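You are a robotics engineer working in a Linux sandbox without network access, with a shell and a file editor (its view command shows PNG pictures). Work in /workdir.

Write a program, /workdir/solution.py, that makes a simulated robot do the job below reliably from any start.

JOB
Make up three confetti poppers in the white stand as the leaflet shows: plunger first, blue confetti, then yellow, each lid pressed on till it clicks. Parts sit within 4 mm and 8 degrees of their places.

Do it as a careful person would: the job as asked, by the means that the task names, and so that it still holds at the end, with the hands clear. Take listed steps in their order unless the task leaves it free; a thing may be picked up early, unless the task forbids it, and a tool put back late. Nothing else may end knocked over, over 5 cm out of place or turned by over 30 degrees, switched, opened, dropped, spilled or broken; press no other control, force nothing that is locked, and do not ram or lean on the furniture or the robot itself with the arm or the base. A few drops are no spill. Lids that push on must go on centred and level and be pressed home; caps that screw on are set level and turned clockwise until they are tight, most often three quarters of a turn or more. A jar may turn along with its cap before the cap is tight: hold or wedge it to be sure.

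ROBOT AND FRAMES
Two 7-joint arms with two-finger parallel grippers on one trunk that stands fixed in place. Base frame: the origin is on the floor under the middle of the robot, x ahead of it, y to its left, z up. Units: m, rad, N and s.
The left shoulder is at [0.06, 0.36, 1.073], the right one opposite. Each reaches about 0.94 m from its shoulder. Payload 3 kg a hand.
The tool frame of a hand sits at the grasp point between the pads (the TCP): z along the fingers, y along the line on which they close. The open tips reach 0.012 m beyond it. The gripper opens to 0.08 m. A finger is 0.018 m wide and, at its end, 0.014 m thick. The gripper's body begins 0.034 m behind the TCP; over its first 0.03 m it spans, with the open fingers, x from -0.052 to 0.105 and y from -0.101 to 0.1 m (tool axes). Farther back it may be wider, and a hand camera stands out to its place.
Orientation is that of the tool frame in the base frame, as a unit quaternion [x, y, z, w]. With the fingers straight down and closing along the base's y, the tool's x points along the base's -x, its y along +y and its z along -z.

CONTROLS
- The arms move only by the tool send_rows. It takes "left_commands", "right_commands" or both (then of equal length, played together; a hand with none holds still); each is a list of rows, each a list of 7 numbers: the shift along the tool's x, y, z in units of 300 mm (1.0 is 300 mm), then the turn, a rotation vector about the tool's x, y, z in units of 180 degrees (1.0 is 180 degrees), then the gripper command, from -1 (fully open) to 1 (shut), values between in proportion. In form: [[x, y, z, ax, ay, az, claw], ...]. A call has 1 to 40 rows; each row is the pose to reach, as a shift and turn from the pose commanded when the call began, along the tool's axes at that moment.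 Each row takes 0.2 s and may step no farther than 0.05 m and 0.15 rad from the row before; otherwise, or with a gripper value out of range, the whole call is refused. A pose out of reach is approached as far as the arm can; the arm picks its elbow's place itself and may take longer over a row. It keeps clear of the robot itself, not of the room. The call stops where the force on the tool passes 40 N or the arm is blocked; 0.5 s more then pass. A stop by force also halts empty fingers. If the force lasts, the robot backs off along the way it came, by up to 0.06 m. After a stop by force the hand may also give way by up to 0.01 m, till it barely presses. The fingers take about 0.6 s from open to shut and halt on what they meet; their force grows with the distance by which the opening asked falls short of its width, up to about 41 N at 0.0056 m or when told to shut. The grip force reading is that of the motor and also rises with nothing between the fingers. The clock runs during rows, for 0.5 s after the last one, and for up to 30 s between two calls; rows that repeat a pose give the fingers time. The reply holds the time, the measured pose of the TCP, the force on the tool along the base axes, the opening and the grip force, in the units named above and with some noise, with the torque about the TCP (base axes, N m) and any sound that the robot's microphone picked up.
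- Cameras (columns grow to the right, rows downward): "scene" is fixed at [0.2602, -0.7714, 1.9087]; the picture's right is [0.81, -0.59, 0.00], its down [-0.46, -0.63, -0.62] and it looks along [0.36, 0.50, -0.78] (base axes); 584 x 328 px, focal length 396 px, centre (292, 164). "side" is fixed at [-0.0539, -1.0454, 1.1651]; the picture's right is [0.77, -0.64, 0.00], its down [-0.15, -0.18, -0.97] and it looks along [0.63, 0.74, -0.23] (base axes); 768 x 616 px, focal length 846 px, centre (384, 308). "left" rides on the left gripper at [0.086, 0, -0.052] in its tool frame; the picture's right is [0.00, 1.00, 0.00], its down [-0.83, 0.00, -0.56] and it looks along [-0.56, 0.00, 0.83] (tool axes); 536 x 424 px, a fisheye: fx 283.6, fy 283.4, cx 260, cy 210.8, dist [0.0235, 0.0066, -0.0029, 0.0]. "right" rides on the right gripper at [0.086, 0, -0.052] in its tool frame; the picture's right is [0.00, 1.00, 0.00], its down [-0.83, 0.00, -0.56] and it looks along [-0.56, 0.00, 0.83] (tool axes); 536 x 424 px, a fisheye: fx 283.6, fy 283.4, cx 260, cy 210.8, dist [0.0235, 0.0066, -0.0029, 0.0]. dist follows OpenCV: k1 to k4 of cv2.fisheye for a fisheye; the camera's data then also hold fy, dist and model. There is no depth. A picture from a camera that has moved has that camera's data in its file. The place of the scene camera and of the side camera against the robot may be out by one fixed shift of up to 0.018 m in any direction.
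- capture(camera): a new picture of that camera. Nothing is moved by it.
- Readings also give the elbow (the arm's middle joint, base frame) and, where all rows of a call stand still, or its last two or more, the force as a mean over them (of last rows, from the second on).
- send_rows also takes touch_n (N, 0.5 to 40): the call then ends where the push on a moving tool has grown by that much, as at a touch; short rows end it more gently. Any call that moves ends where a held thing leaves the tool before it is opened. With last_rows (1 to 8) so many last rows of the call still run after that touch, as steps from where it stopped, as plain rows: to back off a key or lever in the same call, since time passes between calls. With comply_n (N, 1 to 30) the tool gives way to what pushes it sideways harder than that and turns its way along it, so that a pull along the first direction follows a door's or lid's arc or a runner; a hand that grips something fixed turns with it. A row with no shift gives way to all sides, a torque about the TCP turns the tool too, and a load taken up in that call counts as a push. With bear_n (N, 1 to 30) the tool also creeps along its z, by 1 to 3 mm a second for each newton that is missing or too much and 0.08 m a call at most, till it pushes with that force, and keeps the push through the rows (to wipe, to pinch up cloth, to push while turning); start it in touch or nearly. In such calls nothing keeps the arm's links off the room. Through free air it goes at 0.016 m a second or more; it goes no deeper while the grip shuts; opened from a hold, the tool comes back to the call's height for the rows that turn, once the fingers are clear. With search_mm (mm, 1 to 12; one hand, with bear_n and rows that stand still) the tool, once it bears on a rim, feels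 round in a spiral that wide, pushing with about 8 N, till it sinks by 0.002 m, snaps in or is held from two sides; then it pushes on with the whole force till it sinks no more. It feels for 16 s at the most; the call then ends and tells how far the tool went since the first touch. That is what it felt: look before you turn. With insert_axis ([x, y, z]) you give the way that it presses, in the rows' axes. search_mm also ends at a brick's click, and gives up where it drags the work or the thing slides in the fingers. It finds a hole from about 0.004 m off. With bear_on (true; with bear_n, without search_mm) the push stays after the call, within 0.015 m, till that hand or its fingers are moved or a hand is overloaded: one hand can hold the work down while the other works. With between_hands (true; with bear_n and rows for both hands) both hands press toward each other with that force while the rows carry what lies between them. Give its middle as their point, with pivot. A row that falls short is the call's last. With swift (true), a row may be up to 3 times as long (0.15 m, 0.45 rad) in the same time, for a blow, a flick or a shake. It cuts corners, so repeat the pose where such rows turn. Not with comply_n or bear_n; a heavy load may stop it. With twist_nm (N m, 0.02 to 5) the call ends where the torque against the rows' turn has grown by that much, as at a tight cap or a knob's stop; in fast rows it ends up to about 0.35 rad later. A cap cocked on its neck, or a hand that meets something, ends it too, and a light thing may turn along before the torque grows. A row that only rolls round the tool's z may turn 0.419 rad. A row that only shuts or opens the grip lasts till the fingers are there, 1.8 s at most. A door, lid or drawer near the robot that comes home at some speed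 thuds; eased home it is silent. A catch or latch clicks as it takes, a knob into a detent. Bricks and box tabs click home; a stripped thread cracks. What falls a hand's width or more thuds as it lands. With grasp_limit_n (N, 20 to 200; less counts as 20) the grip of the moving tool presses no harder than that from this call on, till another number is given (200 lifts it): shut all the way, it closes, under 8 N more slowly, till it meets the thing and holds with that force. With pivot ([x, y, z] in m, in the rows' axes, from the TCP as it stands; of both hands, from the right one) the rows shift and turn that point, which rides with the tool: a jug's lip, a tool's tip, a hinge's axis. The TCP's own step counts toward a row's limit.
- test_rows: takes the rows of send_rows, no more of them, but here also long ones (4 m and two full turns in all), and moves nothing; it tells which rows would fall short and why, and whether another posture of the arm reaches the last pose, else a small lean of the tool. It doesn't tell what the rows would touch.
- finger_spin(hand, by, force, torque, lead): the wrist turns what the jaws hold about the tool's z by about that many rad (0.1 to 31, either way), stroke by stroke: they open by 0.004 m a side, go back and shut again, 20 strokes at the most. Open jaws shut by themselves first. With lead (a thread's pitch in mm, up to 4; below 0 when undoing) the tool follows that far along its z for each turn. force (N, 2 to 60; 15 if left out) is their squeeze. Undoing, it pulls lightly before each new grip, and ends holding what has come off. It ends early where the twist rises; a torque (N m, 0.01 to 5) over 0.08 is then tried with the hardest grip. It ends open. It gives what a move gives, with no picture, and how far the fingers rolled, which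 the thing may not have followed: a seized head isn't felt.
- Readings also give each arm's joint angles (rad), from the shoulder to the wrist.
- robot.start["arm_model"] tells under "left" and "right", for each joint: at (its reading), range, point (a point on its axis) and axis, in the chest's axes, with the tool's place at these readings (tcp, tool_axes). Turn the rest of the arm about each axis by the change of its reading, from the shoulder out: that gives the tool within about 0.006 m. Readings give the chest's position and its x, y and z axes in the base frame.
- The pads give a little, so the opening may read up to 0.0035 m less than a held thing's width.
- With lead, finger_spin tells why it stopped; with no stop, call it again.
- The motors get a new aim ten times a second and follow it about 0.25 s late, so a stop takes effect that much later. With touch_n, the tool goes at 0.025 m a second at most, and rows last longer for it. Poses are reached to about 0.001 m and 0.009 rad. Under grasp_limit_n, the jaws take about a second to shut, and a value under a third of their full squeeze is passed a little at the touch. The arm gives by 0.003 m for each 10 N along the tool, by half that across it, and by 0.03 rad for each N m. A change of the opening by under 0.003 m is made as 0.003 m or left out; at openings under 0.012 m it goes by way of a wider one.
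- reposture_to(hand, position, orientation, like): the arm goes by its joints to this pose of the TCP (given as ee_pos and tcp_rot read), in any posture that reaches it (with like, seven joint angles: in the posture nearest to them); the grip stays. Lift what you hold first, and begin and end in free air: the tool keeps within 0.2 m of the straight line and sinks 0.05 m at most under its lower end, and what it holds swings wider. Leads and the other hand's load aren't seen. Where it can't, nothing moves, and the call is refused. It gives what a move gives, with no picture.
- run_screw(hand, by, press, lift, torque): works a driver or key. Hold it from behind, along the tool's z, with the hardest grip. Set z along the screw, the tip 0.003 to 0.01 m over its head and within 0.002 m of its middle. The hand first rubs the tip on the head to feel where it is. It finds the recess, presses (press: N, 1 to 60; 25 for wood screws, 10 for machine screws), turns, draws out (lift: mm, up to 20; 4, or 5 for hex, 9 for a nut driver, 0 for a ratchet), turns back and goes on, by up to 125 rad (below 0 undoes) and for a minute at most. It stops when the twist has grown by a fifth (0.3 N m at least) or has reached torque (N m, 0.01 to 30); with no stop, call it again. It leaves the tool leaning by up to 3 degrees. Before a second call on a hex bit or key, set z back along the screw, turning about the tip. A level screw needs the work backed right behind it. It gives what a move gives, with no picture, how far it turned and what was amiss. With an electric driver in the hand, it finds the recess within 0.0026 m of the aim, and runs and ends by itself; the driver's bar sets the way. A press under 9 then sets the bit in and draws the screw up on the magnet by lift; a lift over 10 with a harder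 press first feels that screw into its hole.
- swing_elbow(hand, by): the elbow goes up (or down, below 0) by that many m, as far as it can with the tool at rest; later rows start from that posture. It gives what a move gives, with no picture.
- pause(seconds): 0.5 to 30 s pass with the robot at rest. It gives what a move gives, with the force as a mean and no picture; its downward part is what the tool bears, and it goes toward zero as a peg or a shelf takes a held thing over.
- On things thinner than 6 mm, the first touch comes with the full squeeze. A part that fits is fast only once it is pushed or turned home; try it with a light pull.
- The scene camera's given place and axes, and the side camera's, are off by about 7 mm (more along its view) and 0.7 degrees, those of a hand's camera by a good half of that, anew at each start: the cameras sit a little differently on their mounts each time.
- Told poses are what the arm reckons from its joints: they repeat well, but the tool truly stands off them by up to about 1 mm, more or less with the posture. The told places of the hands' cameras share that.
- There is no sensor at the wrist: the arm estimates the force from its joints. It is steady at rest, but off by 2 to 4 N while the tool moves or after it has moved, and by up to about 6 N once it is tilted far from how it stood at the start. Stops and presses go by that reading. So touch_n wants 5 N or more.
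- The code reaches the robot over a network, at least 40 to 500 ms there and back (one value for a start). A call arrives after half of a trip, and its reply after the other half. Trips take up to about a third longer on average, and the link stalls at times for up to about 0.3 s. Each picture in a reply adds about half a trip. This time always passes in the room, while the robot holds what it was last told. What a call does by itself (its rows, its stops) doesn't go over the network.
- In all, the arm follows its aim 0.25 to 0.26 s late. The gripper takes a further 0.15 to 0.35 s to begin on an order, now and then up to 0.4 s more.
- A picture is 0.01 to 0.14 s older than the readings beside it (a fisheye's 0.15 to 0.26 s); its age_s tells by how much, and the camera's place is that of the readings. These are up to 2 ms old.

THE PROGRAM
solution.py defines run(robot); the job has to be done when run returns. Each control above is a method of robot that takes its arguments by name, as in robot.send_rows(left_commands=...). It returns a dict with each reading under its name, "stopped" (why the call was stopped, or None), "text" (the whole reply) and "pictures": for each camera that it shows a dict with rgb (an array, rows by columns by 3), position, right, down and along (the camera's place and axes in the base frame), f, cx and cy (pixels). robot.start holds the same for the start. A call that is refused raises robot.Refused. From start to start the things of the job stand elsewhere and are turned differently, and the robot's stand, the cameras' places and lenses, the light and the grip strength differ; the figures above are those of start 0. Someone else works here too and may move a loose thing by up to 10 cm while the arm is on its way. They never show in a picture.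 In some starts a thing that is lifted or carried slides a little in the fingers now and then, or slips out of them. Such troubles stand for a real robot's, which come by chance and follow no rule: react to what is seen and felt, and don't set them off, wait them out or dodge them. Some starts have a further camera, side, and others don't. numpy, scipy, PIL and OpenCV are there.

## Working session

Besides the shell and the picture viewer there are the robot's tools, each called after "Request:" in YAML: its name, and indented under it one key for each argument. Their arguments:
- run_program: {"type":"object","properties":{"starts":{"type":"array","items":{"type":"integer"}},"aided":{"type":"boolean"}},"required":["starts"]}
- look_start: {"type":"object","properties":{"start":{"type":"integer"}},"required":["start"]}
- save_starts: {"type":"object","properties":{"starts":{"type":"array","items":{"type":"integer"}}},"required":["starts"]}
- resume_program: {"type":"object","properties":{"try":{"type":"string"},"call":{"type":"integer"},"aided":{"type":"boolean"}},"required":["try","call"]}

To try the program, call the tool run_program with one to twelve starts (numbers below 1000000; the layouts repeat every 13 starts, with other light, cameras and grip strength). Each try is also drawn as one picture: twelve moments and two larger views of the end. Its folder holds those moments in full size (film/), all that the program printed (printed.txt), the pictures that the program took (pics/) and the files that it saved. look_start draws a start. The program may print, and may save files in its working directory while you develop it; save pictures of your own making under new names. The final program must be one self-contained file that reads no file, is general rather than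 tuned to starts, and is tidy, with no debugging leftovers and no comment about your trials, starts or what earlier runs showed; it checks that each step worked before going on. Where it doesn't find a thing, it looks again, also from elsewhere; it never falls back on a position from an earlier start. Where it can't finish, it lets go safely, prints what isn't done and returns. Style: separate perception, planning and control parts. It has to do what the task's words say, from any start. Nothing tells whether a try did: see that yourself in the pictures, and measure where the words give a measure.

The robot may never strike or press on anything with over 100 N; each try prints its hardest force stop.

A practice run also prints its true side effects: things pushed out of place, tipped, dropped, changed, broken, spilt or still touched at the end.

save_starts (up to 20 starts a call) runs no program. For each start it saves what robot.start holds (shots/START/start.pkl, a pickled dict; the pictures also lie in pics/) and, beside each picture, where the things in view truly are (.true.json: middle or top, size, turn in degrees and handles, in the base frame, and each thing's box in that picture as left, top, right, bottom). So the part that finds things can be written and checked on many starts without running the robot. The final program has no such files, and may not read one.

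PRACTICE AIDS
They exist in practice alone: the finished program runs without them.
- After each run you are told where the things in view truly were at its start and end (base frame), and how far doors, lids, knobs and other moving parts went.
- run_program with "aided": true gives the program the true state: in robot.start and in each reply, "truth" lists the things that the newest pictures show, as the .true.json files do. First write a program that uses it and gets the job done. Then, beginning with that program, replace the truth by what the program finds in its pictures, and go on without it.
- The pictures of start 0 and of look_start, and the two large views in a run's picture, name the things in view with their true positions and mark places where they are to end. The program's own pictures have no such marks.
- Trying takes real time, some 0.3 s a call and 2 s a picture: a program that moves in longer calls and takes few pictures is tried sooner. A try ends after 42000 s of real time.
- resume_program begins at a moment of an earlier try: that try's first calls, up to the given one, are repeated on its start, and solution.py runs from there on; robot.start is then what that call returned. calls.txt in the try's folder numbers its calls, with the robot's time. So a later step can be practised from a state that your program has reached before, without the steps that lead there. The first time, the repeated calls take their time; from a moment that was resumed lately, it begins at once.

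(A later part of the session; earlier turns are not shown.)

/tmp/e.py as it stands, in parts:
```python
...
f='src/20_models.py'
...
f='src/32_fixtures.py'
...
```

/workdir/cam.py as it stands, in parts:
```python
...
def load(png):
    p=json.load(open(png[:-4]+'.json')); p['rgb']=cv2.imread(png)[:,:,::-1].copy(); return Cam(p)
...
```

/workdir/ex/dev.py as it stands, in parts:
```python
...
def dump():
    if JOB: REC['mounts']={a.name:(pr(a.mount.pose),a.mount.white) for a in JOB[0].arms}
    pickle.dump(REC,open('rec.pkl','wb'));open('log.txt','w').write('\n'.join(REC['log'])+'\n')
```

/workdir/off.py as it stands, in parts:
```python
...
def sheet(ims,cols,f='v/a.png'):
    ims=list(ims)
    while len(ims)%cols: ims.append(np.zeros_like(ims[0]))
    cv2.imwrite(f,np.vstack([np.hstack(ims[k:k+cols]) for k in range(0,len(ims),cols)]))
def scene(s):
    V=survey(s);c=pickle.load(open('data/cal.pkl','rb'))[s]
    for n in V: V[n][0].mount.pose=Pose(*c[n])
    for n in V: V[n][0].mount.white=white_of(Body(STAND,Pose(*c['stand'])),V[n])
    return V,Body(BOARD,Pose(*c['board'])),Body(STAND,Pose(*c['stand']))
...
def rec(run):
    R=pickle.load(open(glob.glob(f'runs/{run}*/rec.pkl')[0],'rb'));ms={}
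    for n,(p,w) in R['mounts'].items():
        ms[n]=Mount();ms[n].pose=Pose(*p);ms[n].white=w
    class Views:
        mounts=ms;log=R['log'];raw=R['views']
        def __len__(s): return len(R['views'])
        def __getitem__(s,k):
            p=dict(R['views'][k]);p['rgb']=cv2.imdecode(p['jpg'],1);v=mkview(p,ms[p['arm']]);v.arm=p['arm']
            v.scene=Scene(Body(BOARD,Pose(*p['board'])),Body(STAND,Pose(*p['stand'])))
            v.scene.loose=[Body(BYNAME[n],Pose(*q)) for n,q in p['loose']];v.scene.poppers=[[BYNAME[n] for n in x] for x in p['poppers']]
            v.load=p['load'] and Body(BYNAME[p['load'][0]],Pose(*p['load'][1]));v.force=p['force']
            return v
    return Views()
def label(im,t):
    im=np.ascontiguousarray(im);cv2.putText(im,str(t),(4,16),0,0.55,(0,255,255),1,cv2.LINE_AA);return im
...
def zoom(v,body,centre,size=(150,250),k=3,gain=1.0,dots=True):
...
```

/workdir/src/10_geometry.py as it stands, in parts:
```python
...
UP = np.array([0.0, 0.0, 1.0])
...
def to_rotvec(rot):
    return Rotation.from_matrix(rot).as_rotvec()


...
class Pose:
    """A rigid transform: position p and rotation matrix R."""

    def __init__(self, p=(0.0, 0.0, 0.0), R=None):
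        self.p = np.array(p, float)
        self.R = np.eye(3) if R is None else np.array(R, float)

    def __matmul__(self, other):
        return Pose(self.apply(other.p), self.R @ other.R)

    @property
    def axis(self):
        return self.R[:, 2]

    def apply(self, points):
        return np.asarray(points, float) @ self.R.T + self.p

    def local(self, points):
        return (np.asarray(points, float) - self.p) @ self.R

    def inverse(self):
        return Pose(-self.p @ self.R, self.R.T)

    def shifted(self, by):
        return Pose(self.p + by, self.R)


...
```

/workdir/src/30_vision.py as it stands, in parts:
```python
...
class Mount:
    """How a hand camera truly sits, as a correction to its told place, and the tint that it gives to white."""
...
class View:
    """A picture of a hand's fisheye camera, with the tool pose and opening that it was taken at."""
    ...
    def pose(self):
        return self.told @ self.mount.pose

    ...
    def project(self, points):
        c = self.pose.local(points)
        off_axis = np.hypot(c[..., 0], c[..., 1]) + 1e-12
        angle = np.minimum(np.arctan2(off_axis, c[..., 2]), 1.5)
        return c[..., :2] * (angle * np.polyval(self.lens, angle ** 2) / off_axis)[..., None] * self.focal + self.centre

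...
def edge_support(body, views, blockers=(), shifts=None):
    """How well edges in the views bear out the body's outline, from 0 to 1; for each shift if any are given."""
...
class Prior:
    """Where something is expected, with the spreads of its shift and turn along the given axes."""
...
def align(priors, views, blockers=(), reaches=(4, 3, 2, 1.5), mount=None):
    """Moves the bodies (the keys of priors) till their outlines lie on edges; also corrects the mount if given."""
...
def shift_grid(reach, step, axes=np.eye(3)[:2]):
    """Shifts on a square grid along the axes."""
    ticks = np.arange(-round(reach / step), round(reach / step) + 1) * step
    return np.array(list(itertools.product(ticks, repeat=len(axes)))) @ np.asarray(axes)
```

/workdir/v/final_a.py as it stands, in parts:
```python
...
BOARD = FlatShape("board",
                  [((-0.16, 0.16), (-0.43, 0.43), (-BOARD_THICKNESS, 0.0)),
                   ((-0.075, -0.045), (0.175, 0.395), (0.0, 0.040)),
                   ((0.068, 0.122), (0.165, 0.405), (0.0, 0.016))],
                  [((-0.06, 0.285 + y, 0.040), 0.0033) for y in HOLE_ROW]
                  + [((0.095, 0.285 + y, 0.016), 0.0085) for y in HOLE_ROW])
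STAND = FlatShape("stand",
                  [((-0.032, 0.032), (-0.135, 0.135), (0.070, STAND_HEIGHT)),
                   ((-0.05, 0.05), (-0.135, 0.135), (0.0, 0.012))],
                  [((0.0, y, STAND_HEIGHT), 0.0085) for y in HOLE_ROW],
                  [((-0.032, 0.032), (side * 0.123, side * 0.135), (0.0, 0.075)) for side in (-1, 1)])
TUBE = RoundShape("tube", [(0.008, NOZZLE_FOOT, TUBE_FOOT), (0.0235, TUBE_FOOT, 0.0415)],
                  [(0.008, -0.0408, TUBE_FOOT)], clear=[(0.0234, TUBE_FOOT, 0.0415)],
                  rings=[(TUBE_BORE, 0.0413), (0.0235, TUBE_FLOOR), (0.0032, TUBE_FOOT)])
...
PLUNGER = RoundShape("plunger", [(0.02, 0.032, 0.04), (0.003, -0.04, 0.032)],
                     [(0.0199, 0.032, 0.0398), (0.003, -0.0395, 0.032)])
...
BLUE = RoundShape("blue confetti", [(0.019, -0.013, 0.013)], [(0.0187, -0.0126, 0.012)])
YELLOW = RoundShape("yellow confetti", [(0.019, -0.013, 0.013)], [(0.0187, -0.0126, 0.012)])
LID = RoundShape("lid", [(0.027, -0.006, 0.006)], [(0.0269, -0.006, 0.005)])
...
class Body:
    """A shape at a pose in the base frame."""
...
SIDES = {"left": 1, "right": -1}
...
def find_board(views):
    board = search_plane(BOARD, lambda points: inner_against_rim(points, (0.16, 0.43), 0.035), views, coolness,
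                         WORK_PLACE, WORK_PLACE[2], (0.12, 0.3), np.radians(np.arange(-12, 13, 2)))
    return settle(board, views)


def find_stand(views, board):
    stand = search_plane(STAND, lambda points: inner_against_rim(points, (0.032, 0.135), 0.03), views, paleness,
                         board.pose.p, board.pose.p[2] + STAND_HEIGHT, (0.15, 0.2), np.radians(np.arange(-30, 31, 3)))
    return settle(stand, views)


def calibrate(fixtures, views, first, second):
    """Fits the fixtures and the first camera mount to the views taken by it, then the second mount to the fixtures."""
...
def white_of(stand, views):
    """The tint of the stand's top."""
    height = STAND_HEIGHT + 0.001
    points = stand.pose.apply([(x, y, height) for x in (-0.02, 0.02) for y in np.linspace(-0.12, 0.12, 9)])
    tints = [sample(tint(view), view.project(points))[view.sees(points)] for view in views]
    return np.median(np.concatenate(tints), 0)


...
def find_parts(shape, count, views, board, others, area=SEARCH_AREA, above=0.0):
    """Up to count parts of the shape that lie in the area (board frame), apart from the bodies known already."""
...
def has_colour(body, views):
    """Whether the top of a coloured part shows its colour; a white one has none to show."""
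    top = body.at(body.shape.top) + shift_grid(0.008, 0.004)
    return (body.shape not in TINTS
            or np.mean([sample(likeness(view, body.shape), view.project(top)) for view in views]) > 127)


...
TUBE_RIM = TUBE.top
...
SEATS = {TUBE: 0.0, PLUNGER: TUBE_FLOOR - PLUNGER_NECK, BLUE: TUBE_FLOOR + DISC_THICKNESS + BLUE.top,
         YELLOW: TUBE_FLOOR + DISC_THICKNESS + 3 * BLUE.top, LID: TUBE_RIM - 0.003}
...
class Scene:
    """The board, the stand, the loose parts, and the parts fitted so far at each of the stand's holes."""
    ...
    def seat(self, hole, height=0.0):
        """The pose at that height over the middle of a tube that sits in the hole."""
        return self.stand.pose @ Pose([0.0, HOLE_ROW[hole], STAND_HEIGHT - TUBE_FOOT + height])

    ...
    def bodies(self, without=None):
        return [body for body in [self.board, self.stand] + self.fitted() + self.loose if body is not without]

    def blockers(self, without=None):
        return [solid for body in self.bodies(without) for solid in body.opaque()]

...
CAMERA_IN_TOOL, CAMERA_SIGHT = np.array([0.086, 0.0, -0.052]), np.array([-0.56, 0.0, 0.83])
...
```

```bash
cd /workdir && export OMP_NUM_THREADS=1 && cat > fin.py <<'P'
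"views of a final-build try, rebuilt from its pics folder"
from off import *
import os
CAM=Pose(CAMERA_IN_TOOL,Rotation.from_matrix(np.array([[0,1,0],[-.83,0,-.56],[-.56,0,.83]]).T).as_matrix())
class Fin:
    def __init__(s,run):
        s.dir=glob.glob(f'runs/{run}*')[0];s.m={n:Mount() for n in SIDES}
        s.files=[f[:-5] for f in glob.glob(s.dir+'/pics/*.json') if 'true' not in f and not os.path.basename(f).startswith('000')]
        s.files.sort(key=lambda f:int(os.path.basename(f).split('_')[0]))
        s.call=[int(os.path.basename(f).split('_')[0]) for f in s.files];s.arm=[f.split('_')[-1] for f in s.files]
        c=s.dir+'/cal.pkl'
        if not os.path.exists(c):
            nl=s.arm.index('right');L=[s[k] for k in range(nl)];Rr=[s[k] for k in range(nl,nl+10) if s.arm[k]=='right']
            board=find_board(L[:7]);stand=find_stand(L[:7],board);calibrate((board,stand),L+Rr,s.m['left'],s.m['right'])
            pickle.dump(dict(board=(board.pose.p,board.pose.R),stand=(stand.pose.p,stand.pose.R),m={n:((s.m[n].pose.p,s.m[n].pose.R),white_of(stand,V)) for n,V in (('left',L),('right',Rr))}),open(c,'wb'))
        d=pickle.load(open(c,'rb'));s.board,s.stand=Body(BOARD,Pose(*d['board'])),Body(STAND,Pose(*d['stand']))
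        for n,(p,w) in d['m'].items(): s.m[n].pose=Pose(*p);s.m[n].white=w
    def __len__(s): return len(s.files)
    def view(s,k,opening=0.08):
        p=json.load(open(s.files[k]+'.json'));p['rgb']=cv2.imread(s.files[k]+'.png')[:,:,::-1]
        v=View(p,s.m[s.arm[k]],Pose(),opening);v=View(p,s.m[s.arm[k]],v.told@CAM.inverse(),opening);v.arm=s.arm[k];return v
    __getitem__=view
    def list(s,a=0,b=None):
        for k in range(a,b or len(s)):
            p=json.load(open(s.files[k]+'.json'));T=Pose(p['position'],Rotation.from_matrix(np.array([p['right'],p['down'],p['along']]).T).as_matrix())@CAM.inverse()
            print(f"{k}/{s.call[k]}{s.arm[k][0]}({T.p[0]*1e3:.0f},{T.p[1]*1e3:.0f},{T.p[2]*1e3:.0f})",end=' ')
P
python3 - <<'P'
from fin import *
F=Fin('016_start62');print(F.board.pose.p,F.stand.pose.p);F.list(20,150)
P
```

```text
[0.7501 0.0195 0.7479] [0.8001 0.0194 0.7482]
20/102r(705,-104,952) 21/109r(630,-24,924) 22/114r(630,-25,849) 23/126r(799,-68,929) 24/130r(796,-70,913) 25/133r(796,-70,904) 26/145r(736,-68,927) 27/152l(764,469,927) 28/157l(764,469,842) 29/173l(799,20,929) 30/177l(799,21,915) 31/180l(800,20,905) 32/192l(737,19,929) 33/200l(743,391,879) 34/205l(743,391,805) 35/222l(650,195,996) 36/225l(636,-8,1006) 37/229l(636,368,986) 38/233l(680,447,979) 39/237l(734,404,965) 40/241l(735,209,965) 41/244l(696,-10,970) 42/251r(636,-332,995) 43/256r(660,-391,988) 44/260r(705,-387,964) 45/263r(676,-173,969) 46/272l(777,265,900) 47/276l(777,264,826) 48/288l(661,334,956) 49/291l(646,131,967) 50/294l(646,508,946) 51/299l(691,587,939) 52/303l(744,544,924) 53/306l(745,348,924) 54/309l(706,130,930) 55/317r(646,-192,955) 56/321r(671,-252,948) 57/325r(714,-247,923) 58/328r(686,-33,929) 59/336l(774,423,903) 60/341l(681,264,976) 61/345l(666,62,987) 62/348l(666,438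,966) 63/353l(710,518,959) 64/357l(764,474,945) 65/360l(765,280,945) 66/363l(726,61,950) 67/370r(666,-264,975) 68/375r(691,-322,967) 69/379r(735,-317,944) 70/382r(706,-103,949) 71/391l(779,268,901) 72/395l(778,269,826) 73/403l(650,194,996) 74/407l(636,-8,1006) 75/410l(636,368,986) 76/414l(680,447,979) 77/418l(734,404,965) 78/421l(735,209,965) 79/424l(696,-10,971) 80/431r(636,-333,995) 81/436r(660,-391,988) 82/440r(705,-387,963) 83/443r(676,-173,969) 84/451l(760,386,928) 85/455l(763,384,850) 86/466l(660,334,957) 87/471l(646,132,966) 88/474l(646,509,946) 89/478l(690,588,940) 90/482l(744,544,925) 91/485l(745,349,925) 92/488l(706,129,930) 93/495r(646,-192,955) 94/499r(670,-252,948) 95/504r(714,-247,924) 96/507r(686,-33,929) 97/516l(681,264,976) 98/520l(666,61,986) 99/523l(666,439,966) 100/527l(710,518,959) 101/531l(764,474,945) 102/534l(765,280,944) 103/537l(727,60,950) 104/544r(666,-262,975) 105/549r(690,-322,968) 106/553r(735,-317,943) 107/556r(706,-103,949) 108/564l(764,383,924) 109/568l(764,384,850) 110/580l(650,195,996) 111/584l(636,-9,1006) 112/587l(635,368,987) 113/591l(680,447,980) 114/595l(734,404,965) 115/599l(735,211,965) 116/602l(697,-9,970) 117/609r(636,-332,995) 118/613r(660,-392,988) 119/617r(704,-388,964) 120/620r(676,-172,970) 121/628l(698,270,900) 122/632l(703,273,825) 123/640l(660,335,956) 124/644l(645,132,967) 125/647l(646,508,946) 126/651l(690,587,939) 127/655l(745,544,925) 128/658l(745,349,925) 129/661l(706,130,931) 130/669r(646,-193,955) 131/673r(671,-252,948) 132/677r(715,-248,924) 133/680r(686,-33,929) 134/690l(770,424,902) 135/694l(772,429,811) 136/705l(680,264,976) 137/709l(666,61,987) 138/712l(666,438,966) 139/716l(710,518,959) 140/720l(764,474,945) 141/723l(765,279,945) 142/726l(726,60,950) 143/734r(665,-263,975) 144/738r(691,-321,968) 145/742r(735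,-317,944) 146/745r(707,-103,949) 147/752l(764,383,925) 148/756l(764,384,850) 149/769l(650,195,996) 
```

```bash
cd /workdir && export OMP_NUM_THREADS=1 && python3 - <<'P'
from fin import *
F=Fin('016_start62');c=np.array([.75,.35,.775])
ks=[33,34,37,38,39,40,46,47,59,84,85,108,109,134,135,148]
sheet([label(zoom(F[k],[],c,(200,200),1.6,dots=False) if False else cv2.resize(cv2.getRectSubPix(pic(F[k]),(230,230),tuple(map(float,F[k].project(c)))),(330,330),interpolation=cv2.INTER_CUBIC),k) for k in ks],4)
P
```

```text
(no output)
```

View /workdir/v/a.png

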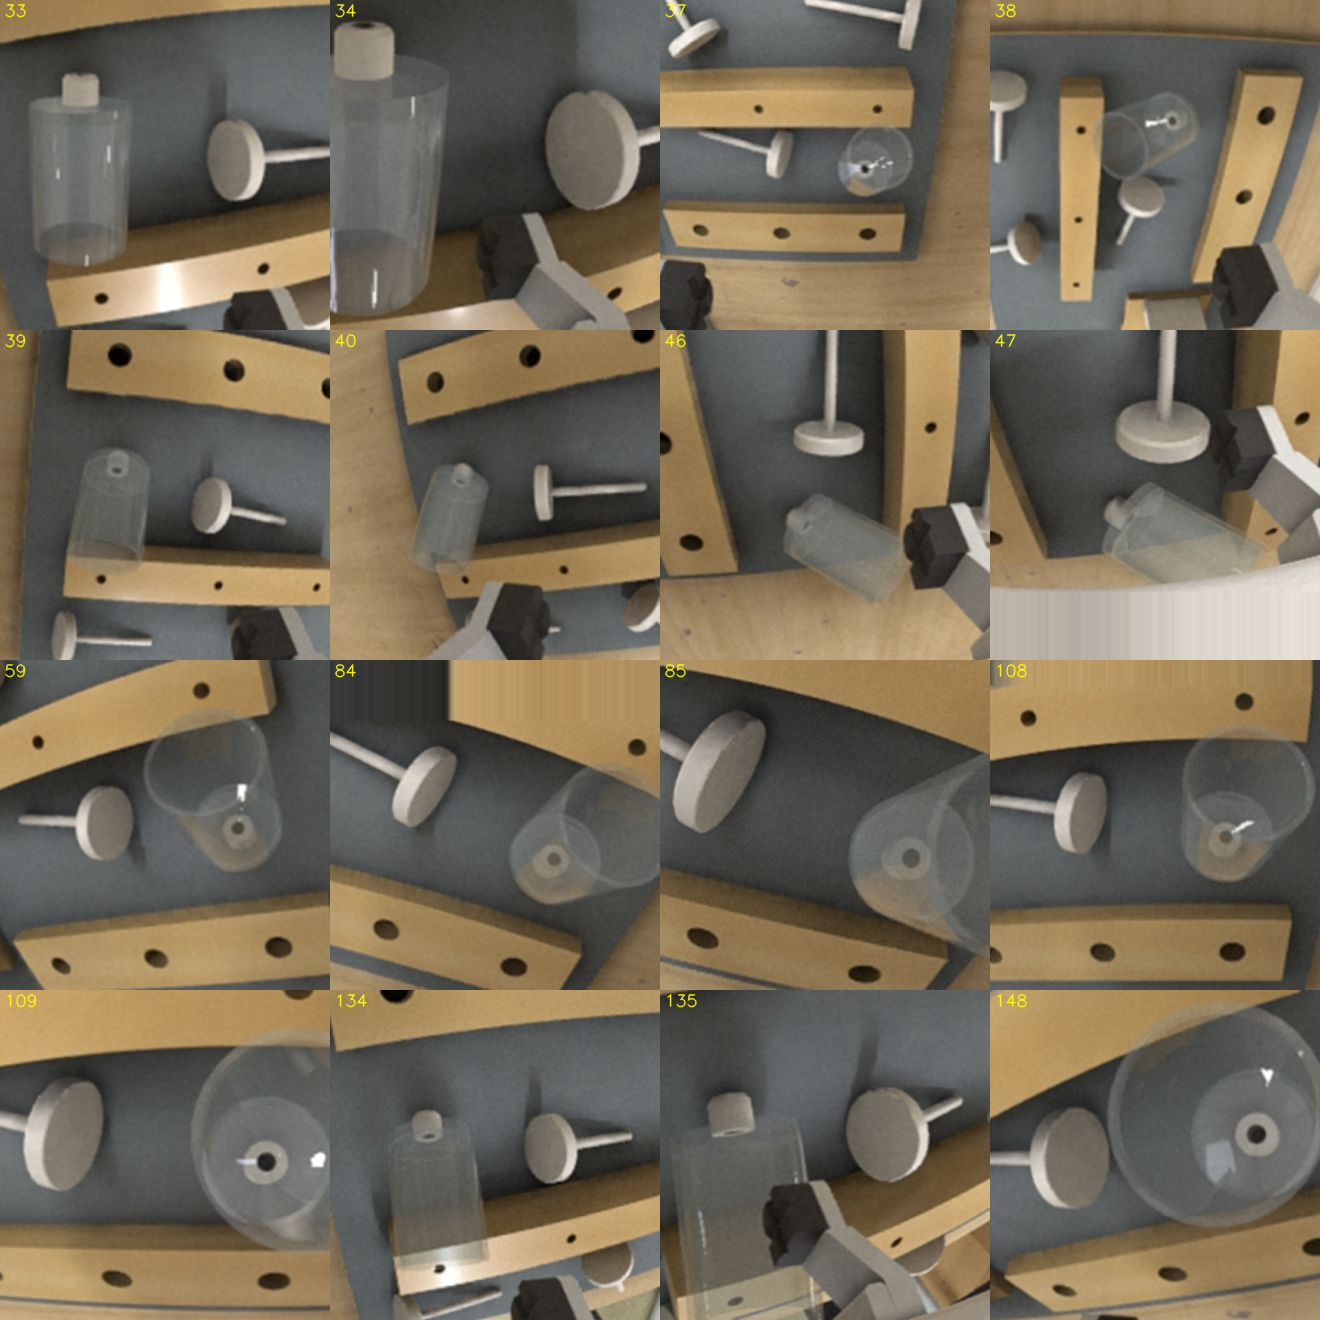

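```bash
cd /workdir && export OMP_NUM_THREADS=1 && python3 - <<'P'
from fin import *
F=Fin('016_start59');print(F.board.pose.p,F.stand.pose.p);F.list(60,125)
P
```

```text
[0.7501 0.0702 0.7484] [0.8001 0.0701 0.7489]
60/397r(766,-217,802) 61/411r(800,153,957) 62/414r(801,152,936) 63/418r(800,152,926) 64/429r(777,119,958) 65/434r(767,-302,877) 66/439r(766,-302,803) 67/453r(800,68,957) 68/456r(801,69,936) 69/459r(801,68,927) 70/470r(780,54,967) 71/477r(852,-134,877) 72/481r(852,-135,803) 73/497r(801,-16,957) 74/500r(799,-18,937) 75/503r(800,-17,928) 76/514r(780,-31,967) 77/521r(799,-362,878) 78/525r(798,-360,803) 79/542r(800,152,958) 80/545r(800,152,967) 81/548r(800,152,946) 82/551r(799,150,934) 83/562r(776,119,959) 84/565r(756,138,955) 85/573l(651,246,997) 86/577l(636,43,1007) 87/580l(636,420,987) 88/584l(680,499,980) 89/588l(735,455,966) 90/591l(735,261,966) 91/594l(697,42,971) 92/602r(637,-281,995) 93/606r(661,-340,988) 94/610r(705,-335,964) 95/613r(677,-121,970) 96/621l(799,154,938) 97/625l(801,153,928) 98/637l(661,386,957) 99/640l(646,183,967) 100/643l(646,559,947) 101/647l(691,639,940) 102/651l(745,596,926) 103/654l(745,401,926) 104/657l(706,181,931) 105/665r(647,-141,955) 106/669r(671,-200,948) 107/673r(715,-195,924) 108/676r(687,18,930) 109/684l(797,153,938) 110/688l(801,153,928) 111/703l(680,316,977) 112/707l(666,113,987) 113/710l(666,490,966) 114/714l(711,569,959) 115/718l(765,525,945) 116/721l(765,329,945) 117/724l(727,110,950) 118/731r(667,-211,976) 119/736r(691,-270,968) 120/740r(736,-266,944) 121/743r(708,-51,950) 122/752l(798,154,937) 123/756l(800,154,928) 124/771l(650,246,998) 
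```

```bash
cd /workdir && export OMP_NUM_THREADS=1 && python3 - <<'P'
from fin import *
solution.log=print
F=Fin('016_start59');sc=Scene(F.board,F.stand);c=sc.seat(2,TUBE_RIM-.015).p
sc.poppers=[[TUBE,PLUNGER,BLUE] for _ in range(3)];sc.poppers[2].append(YELLOW)
b=Body(YELLOW,sc.seat(2,SEATS[YELLOW]))
heights, shifts = np.arange(-0.002, 0.04, 0.002), shift_grid(0.002, 0.001)
for ks in ([83],[84],[83,84]):
    V=[F[k] for k in ks]
    print(ks,np.round([edge_support(Body(b.shape, b.pose.shifted(h * UP)), V, sc.blockers(), shifts).max() for h in heights],2),has_colour(b,V))
sheet([label(zoom(F[k],[b],c,(160,160),2.5,dots=d),k) for d in (False,True) for k in (83,84,96)],3)
P
```

```text
[83] [0.22 0.4  0.41 0.43 0.45 0.47 0.49 0.49 0.5  0.5  0.49 0.51 0.52 0.52 0.52 0.52 0.49 0.44 0.37 0.35 0.34] True
[84] [0.32 0.4  0.42 0.44 0.46 0.46 0.47 0.48 0.48 0.5  0.5  0.49 0.5  0.49 0.48 0.47 0.45 0.42 0.38 0.35 0.31] True
[83, 84] [0.38 0.49 0.51 0.54 0.56 0.57 0.58 0.6  0.6  0.6  0.6  0.59 0.6  0.6  0.61 0.58 0.55 0.5  0.44 0.41 0.39] True
```

View /workdir/v/a.png

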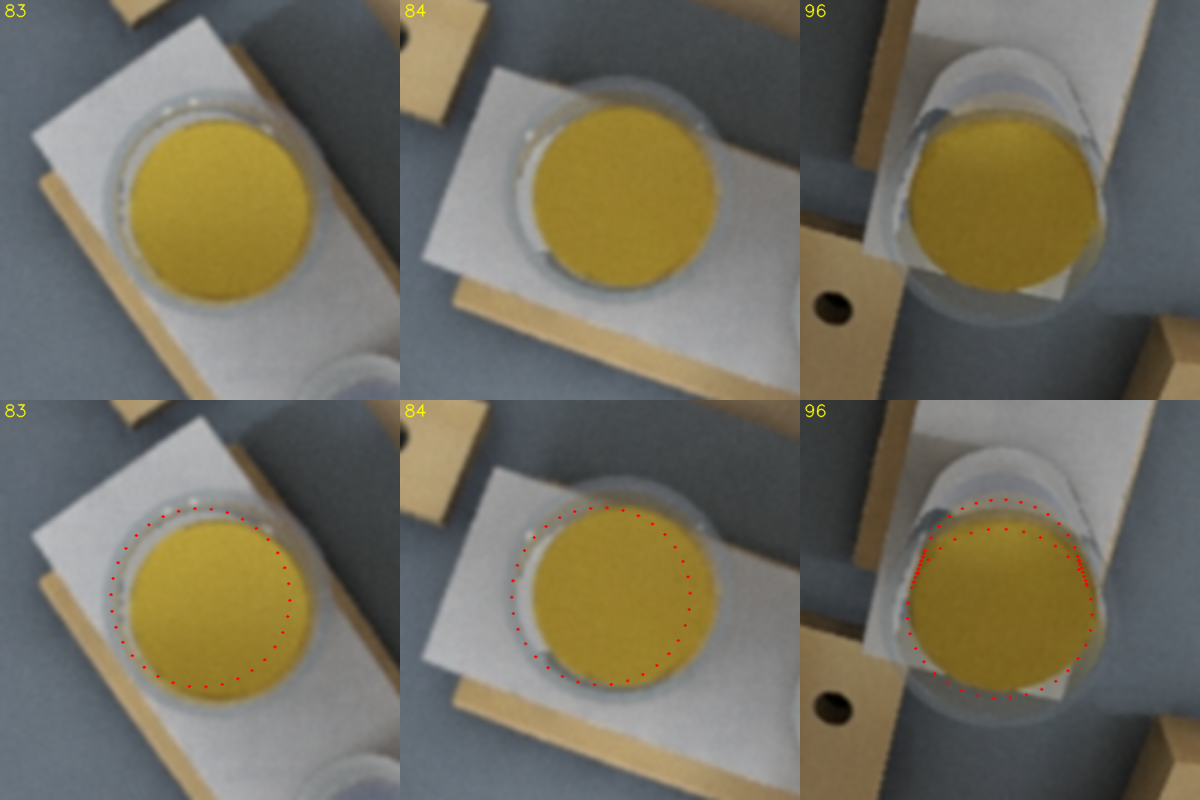

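```bash
cd /workdir && export OMP_NUM_THREADS=1 && python3 - <<'P'
from fin import *
solution.log=print
F=Fin('016_start59');sc=Scene(F.board,F.stand);c=sc.seat(2,TUBE_RIM-.015).p
sc.poppers=[[TUBE,PLUNGER,BLUE] for _ in range(3)];sc.poppers[2].append(YELLOW)
b=Body(YELLOW,sc.seat(2,SEATS[YELLOW]))
heights, shifts = np.arange(-0.002, 0.04, 0.002), shift_grid(0.006, 0.0005)
for ks in ([83],[84],[83,84],[96],[97]):
    V=[F[k] for k in ks]
    S=np.array([edge_support(Body(b.shape, b.pose.shifted(h * UP)), V, sc.blockers(), shifts) for h in heights])
    print(ks,np.round(S.max(1),2),shifts[S[1].argmax()]*1e3)
for n in SIDES: print(n,F.m[n].pose.p*1e3,np.degrees(to_rotvec(F.m[n].pose.R)))
nl=F.arm.index('right')
sh=shift_grid(0.006,0.0005)
for k in list(range(0,nl+10))+[64,70,76,83,84]:
    v=F[k];out=[]
    for body in (F.board,F.stand):
        s=edge_support(body,[v],[],sh);out.append(f'{s[len(s)//2]:.2f}>{s.max():.2f} {sh[s.argmax()][:2]*1e3}')
    print(k,v.arm,v.pose.p.round(2),out)
P
```

```text
[83] [0.38 0.6  0.6  0.6  0.59 0.58 0.56 0.54 0.53 0.52 0.51 0.51 0.53 0.54 0.53 0.52 0.49 0.45 0.44 0.41 0.36] [ 2. -5.  0.]
[84] [0.43 0.6  0.6  0.59 0.59 0.57 0.55 0.54 0.53 0.52 0.52 0.51 0.5  0.5  0.49 0.5  0.48 0.45 0.43 0.41 0.35] [ 1.5 -4.5  0. ]
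[83, 84] [0.57 0.74 0.74 0.73 0.72 0.71 0.68 0.65 0.64 0.63 0.62 0.61 0.6  0.61 0.61 0.59 0.57 0.52 0.45 0.41 0.39] [ 1.5 -5.   0. ]
[96] [0.58 0.66 0.66 0.64 0.62 0.59 0.57 0.54 0.55 0.56 0.56 0.55 0.54 0.47 0.39 0.38 0.37 0.36 0.34 0.32 0.31] [ 0. -2.  0.]
[97] [0.58 0.66 0.66 0.65 0.62 0.56 0.52 0.54 0.57 0.56 0.53 0.49 0.38 0.38 0.36 0.34 0.31 0.28 0.25 0.24 0.22] [ 0. -2.  0.]
left [-0.7994 -0.9356 -6.0576] [-0.3947  0.2609  0.1335]
right [-0.9127  3.3615  6.8175] [-0.257  -0.4119  0.1231]
0 left [0.68 0.22 1.03] ['0.74>0.75 [0.5 0.5]', '0.47>0.48 [-1.  1.]']
1 left [0.58 0.12 1.04] ['0.66>0.66 [0.5 0.5]', '0.72>0.72 [-0.5  0. ]']
2 left [0.58 0.49 1.02] ['0.73>0.73 [ 0.  -0.5]', '0.54>0.54 [0. 0.]']
3 left [0.71 0.65 1.02] ['0.75>0.75 [ 0. -1.]', '0.49>0.52 [-2.  -3.5]']
4 left [0.83 0.53 1.03] ['0.77>0.78 [ 0. -1.]', '0.42>0.43 [-0.5  1. ]']
5 left [0.82 0.32 1.03] ['0.79>0.79 [0.  0.5]', '0.82>0.82 [0.  0.5]']
6 left [0.77 0.09 1.04] ['0.83>0.83 [0.  0.5]', '0.87>0.87 [0. 0.]']
7 left [0.77 0.14 1.03] ['0.81>0.81 [-0.5  0.5]', '0.85>0.85 [0. 0.]']
8 left [0.8  0.05 1.02] ['0.73>0.74 [0.5 1.5]', '0.87>0.87 [0. 0.]']
9 left [0.65 0.03 0.93] ['0.40>0.40 [-0.5 -1. ]', '0.75>0.76 [-0.5  0. ]']
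10 left [0.68 0.12 1.  ] ['0.72>0.73 [0. 1.]', '0.80>0.80 [-0.5  0. ]']
11 left [0.71 0.27 0.93] ['0.57>0.57 [0.5 0. ]', '0.70>0.70 [0. 0.]']
12 left [0.8  0.21 1.01] ['0.73>0.73 [-0.5  0. ]', '0.88>0.88 [-0.5  0. ]']
13 right [0.77 0.   1.01] ['0.59>0.66 [ 2. -3.]', '0.73>0.85 [ 1.5 -2. ]']
14 right [0.66 0.1  0.93] ['0.21>0.24 [-2.  6.]', '0.68>0.72 [ 0.5 -1.5]']
15 right [ 0.72 -0.12  0.93] ['0.26>0.28 [2.5 0.5]', '0.57>0.72 [ 0.5 -3. ]']
16 right [ 0.59 -0.21  1.02] ['0.47>0.52 [ 2.5 -1.5]', '0.68>0.73 [ 0.5 -2.5]']
17 right [ 0.7  -0.35  1.02] ['0.53>0.60 [ 3. -2.]', '0.66>0.73 [ 0. -4.]']
18 right [ 0.79 -0.26  1.02] ['0.61>0.65 [ 1.5 -1.5]', '0.60>0.66 [ 1.  -3.5]']
19 right [ 0.75 -0.03  1.03] ['0.58>0.62 [ 2.5 -0.5]', '0.73>0.85 [ 1.  -2.5]']
20 left [0.69 0.43 0.96] ['0.78>0.78 [ 0.  -0.5]', '0.00>0.00 [-6. -6.]']
21 left [0.69 0.43 0.88] ['0.73>0.73 [ 0.  -0.5]', '0.00>0.00 [-6. -6.]']
22 left [0.71 0.04 0.96] ['0.59>0.59 [0. 1.]', '0.71>0.72 [0.5 0. ]']
64 right [0.8  0.15 1.04] ['0.71>0.84 [ 2.  -2.5]', '0.48>0.51 [ 2. -1.]']
70 right [0.83 0.09 1.04] ['0.70>0.79 [ 2.  -2.5]', '0.38>0.47 [ 2. -3.]']
76 right [0.83 0.   1.04] ['0.67>0.74 [ 1.5 -3.5]', '0.42>0.51 [ 2.5 -4. ]']
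83 right [0.8  0.15 1.04] ['0.72>0.84 [ 2.  -2.5]', '0.47>0.52 [ 2.  -0.5]']
84 right [0.78 0.15 1.04] ['0.76>0.85 [ 2.  -2.5]', '0.43>0.48 [ 1.5 -1. ]']
```

```bash
cd /workdir && export OMP_NUM_THREADS=1 && cat > t_base.py <<'P'
from fin import *
def firsts(run):
    d=glob.glob(f'runs/{run}*')[0];F=Fin(run);nl=F.arm.index('right')
    return F,[F[k] for k in range(nl)],[F[k] for k in range(nl,nl+10) if F.arm[k]=='right']
for d in sys.argv[1:]:
    F,L,R=firsts(os.path.basename(d.rstrip('/')));fx=(F.board,F.stand)
    cp=[Body(b.shape,b.pose) for b in fx]
    align({b:Prior(b.pose,1e-3,2e-3) for b in cp},R,(),(3,3,2,2,1.5),F.m['right'])
    print(d[-12:],len(R),*[((c.pose.p-b.pose.p)*1e3).round(1) for b,c in zip(fx,cp)],(to_rotvec(cp[1].pose.R@fx[1].pose.R.T)*1e3).round(0),' L z',(F.board.pose.p[2]*1e3).round(1),(F.stand.pose.p[[0,2]]*1e3).round(1),*[f'{edge_support(b,R):.2f}>{edge_support(c,R):.2f}' for b,c in zip(fx,cp)],flush=True)
P
ls -d runs/016* | xargs python3 t_base.py > v/b1.txt 2>&1 &
ls -d runs/015* runs/014_start4[0-3] | xargs python3 t_base.py > v/b2.txt 2>&1; wait; cat v/b1.txt v/b2.txt
```

```text
/016_start53 10 [-1.   0.5 -1.4] [-1.2 -0.1 -0.6] [ 0.  1. -0.]  L z 748.4 [799.9 748.5] 0.59>0.60 0.82>0.89
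/016_start54 9 [ 1.1  2.7 -2.3] [ 0.8  2.4 -1.4] [-0. -2.  3.]  L z 749.2 [799.8 749.4] 0.59>0.62 0.82>0.89
/016_start56 10 [ 0.7  1.2 -2.4] [ 0.4  0.3 -1.4] [-0.  1.  0.]  L z 749.4 [800.2 749.5] 0.61>0.63 0.85>0.88
/016_start58 7 [-1.1  0.2 -1.8] [-1.3 -0.7 -1.2] [-0. -0. -0.]  L z 748.3 [800.2 748.7] 0.55>0.56 0.71>0.87
/016_start59 7 [ 1.9 -1.8 -1.6] [ 1.6 -2.1 -0.6] [-0.  1. -0.]  L z 748.4 [800.1 748.9] 0.49>0.54 0.74>0.84
/016_start60 7 [ 0.6 -1.1 -2.1] [ 0.2 -1.7 -1.5] [-0.  0. -0.]  L z 748.6 [800.1 749. ] 0.57>0.60 0.75>0.86
/016_start61 7 [-0.6  0.8 -1.9] [-1.1  0.5 -1.4] [-1. -1.  0.]  L z 748.4 [799.6 748.9] 0.60>0.62 0.75>0.86
/016_start62 10 [-0.2 -0.8 -2.1] [-0.6 -1.9 -1.3] [-1. -0. -0.]  L z 747.9 [800.1 748.2] 0.60>0.63 0.74>0.88
/014_start40 10 [ 1.2 -0.  -1.9] [ 0.8 -0.3 -1.1] [-0.  1.  0.]  L z 749.1 [800.8 749.5] 0.58>0.61 0.84>0.85
/014_start41 9 [ 0.6  2.  -0.9] [ 0.2  1.7 -0.2] [-1. -1.  1.]  L z 748.4 [799.7 748.7] 0.59>0.60 0.84>0.86
/014_start42 10 [ 0.9  0.7 -0.8] [ 0.5  0.3 -0.1] [ 0.  1. -1.]  L z 747.4 [799.5 747.6] 0.62>0.63 0.87>0.86
/014_start43 10 [-0.6 -0.5 -1.9] [-0.9 -1.2 -1.1] [ 0. -1.  1.]  L z 748.7 [799.8 748.9] 0.61>0.63 0.77>0.88
/015_start47 7 [ 0.4  1.2 -1.8] [ 0.   0.6 -1. ] [-0. -0.  1.]  L z 748.6 [800.2 748.9] 0.58>0.59 0.82>0.84
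/015_start48 7 [-0.5 -0.1 -0.8] [-1.  -0.3  0.1] [ 1. -0.  2.]  L z 748.6 [800.3 748.9] 0.57>0.58 0.83>0.86
/015_start49 10 [-2.2 -0.7 -3.3] [-2.2 -1.2 -3.2] [-0.  1.  1.]  L z 749.4 [800.  749.8] 0.48>0.60 0.41>0.86
/015_start50 9 [-0.2 -0.1 -2.1] [-0.8 -0.  -0.9] [1. 0. 1.]  L z 749.3 [799.6 749.3] 0.61>0.62 0.81>0.87
/015_start51 10 [ 0.6 -0.1 -1.7] [ 0.3 -1.3 -1.3] [-1. -0.  1.]  L z 748.2 [800.7 748.8] 0.57>0.59 0.81>0.87
/015_start52 9 [ 1.   0.2 -1.4] [ 0.8 -0.2 -0.6] [-0. -1.  0.]  L z 748.1 [800.2 748.4] 0.57>0.59 0.88>0.89
/015_start55 10 [ 1.6  0.6 -1.8] [ 1.3 -0.  -1.2] [-1.  1.  0.]  L z 748.8 [800.2 749.2] 0.58>0.62 0.83>0.85
/015_start57 9 [ 0.9  0.5 -1.7] [ 1.   0.1 -0.8] [-0.  0. -0.]  L z 748.4 [800.  748.7] 0.60>0.62 0.89>0.89
```

```bash
cd /workdir && export OMP_NUM_THREADS=1 && cat t_find.py && sed -n 1,20p src/30_vision.py && grep -n "shoulder" src/*.py && cat > t_62.py <<'P'
from fin import *
import time
F=Fin('016_start62');sc=Scene(F.board,F.stand);sc.poppers=[[TUBE],[TUBE],[]]
solution.log=lambda *a:None
V=[F[k] for k in range(35,46)]
for shape in (BLUE,YELLOW,LID,PLUNGER): sc.loose+=find_parts(shape,3,V,sc.board,sc.bodies()[1:])
pickle.dump([(b.shape.name,b.pose.p,b.pose.R) for b in sc.loose],open('v/l62.pkl','wb'))
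print([(b.shape.name,b.pose.p.round(3)) for b in sc.loose])
solution.log=lambda *a:print(*[x.round(0) if isinstance(x,np.ndarray) else round(x,2) if isinstance(x,float) else x for x in a])
t=time.time();print([(b.pose.p,b.pose.axis) for b in find_parts(TUBE,1,V,sc.board,sc.bodies()[1:])],time.time()-t)
P
python3 t_62.py
```

```text
from off import *
import solution
# replays the searches of recorded surveys and compares with what the run knew afterwards
class L(Lookout):
    def __init__(s,sc): s.scene=sc
for run in sys.argv[1:]:
    R=rec(run);n=int(R.log[0].split('/')[0])+1
    spans=[(0,n)]+[(k-10,k+1) for k in [int(l.split('/')[0]) for l in R.log if ' again ' in l]][:4]
    for a,b in spans:
        if b>=len(R): continue
        t=time.time();views=[R[k] for k in range(a,b)];sc=R[b].scene;ref=sc.loose;sc.poppers=R[b-1].scene.poppers;sc.loose=[];LOG=[];solution.log=lambda *x:LOG.append(x)
        L(sc).search(views);o=''
        for p in sc.loose:
            d=min([np.linalg.norm(p.pose.p-q.pose.p)+0.02*np.linalg.norm(p.pose.axis-q.pose.axis)*(p.shape not in (BLUE,YELLOW)) for q in ref if q.shape is p.shape],default=1)
            if d>0.005: o+=f' NEW {p.shape.name[:4]} {(sc.board.pose.local(p.pose.p)*1e3).round()} {p.pose.axis.round(2)}'
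        o+=' low '+' '.join(f'{e*100:.0f}' for e in [evidence(p,witnesses(p.pose.p,views),sc.blockers(p)) for p in sc.loose] if e<0.4)
        o+=''.join(f' MISSING {s.name[:4]}' for s in ASSEMBLY if sc.missing(s))
        rej=[f'{x[1][:2]}{x[2]*100:.0f}{"" if x[3] else "c"}{"" if x[4] else "x"}' for x in LOG if x[0]=='    cand' and x[2]>SEARCHES[BYNAME[x[1]]].least and x[3] and x[4] and min([np.linalg.norm(x[5]/1e3-p.pose.p) for p in sc.loose])>0.006]
        print(run[4:],a,o,'rej',*rej,f'{time.time()-t:.0f}s',flush=True)
# ---------------------------------------------------------------- perception: pictures and edge fitting

class Mount:
    """How a hand camera truly sits, as a correction to its told place, and the tint that it gives to white."""

    def __init__(self):
        self.pose = Pose()
        self.white = np.zeros(2)


def sample(image, uv):
    """Image values at subpixel positions (... x 2)."""
    flat = np.asarray(uv, np.float32).reshape(-1, 2)
    width = 1024
    padded = np.resize(flat, (-(-max(len(flat), 1) // width), width, 2))
    values = cv2.remap(image, padded, None, cv2.INTER_LINEAR, borderMode=cv2.BORDER_REPLICATE)
    return values.reshape((-1,) + image.shape[2:])[:len(flat)].reshape(uv.shape[:-1] + image.shape[2:])


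class View:
src/20_models.py:129:        self.shoulder = np.array(start["chest position"]) + start["arm_model"][name]["point"][0]
src/20_models.py:135:        elbow = self.shoulder + rot @ UPPER_ARM
src/20_models.py:149:        span = pose.p - flange @ WRIST_TO_TOOL - self.shoulder
src/50_motion.py:109:    inward = unit((model.shoulder - tool.p) * [1, 1, 0])
src/52_grasp.py:83:             if tool.axis[2] < 0.05 and np.linalg.norm(tool.p - 0.207 * tool.axis - arm.model.shoulder) < 0.81]
[('blue confetti', array([ 0.764, -0.268,  0.761])), ('blue confetti', array([ 0.597, -0.404,  0.76 ])), ('blue confetti', array([ 0.85 , -0.181,  0.761])), ('yellow confetti', array([ 0.84 , -0.374,  0.761])), ('yellow confetti', array([ 0.85 , -0.268,  0.761])), ('yellow confetti', array([ 0.765, -0.182,  0.76 ])), ('lid', array([ 0.674, -0.268,  0.753])), ('lid', array([ 0.675, -0.182,  0.753])), ('lid', array([ 0.693, -0.393,  0.753])), ('plunger', array([0.626, 0.377, 0.761])), ('plunger', array([0.739, 0.278, 0.76 ])), ('plunger', array([0.612, 0.238, 0.759]))]
[(array([0.7695, 0.2616, 0.7732]), array([ 0.9888, -0.1491,  0.0063]))] 16.152661323547363
```

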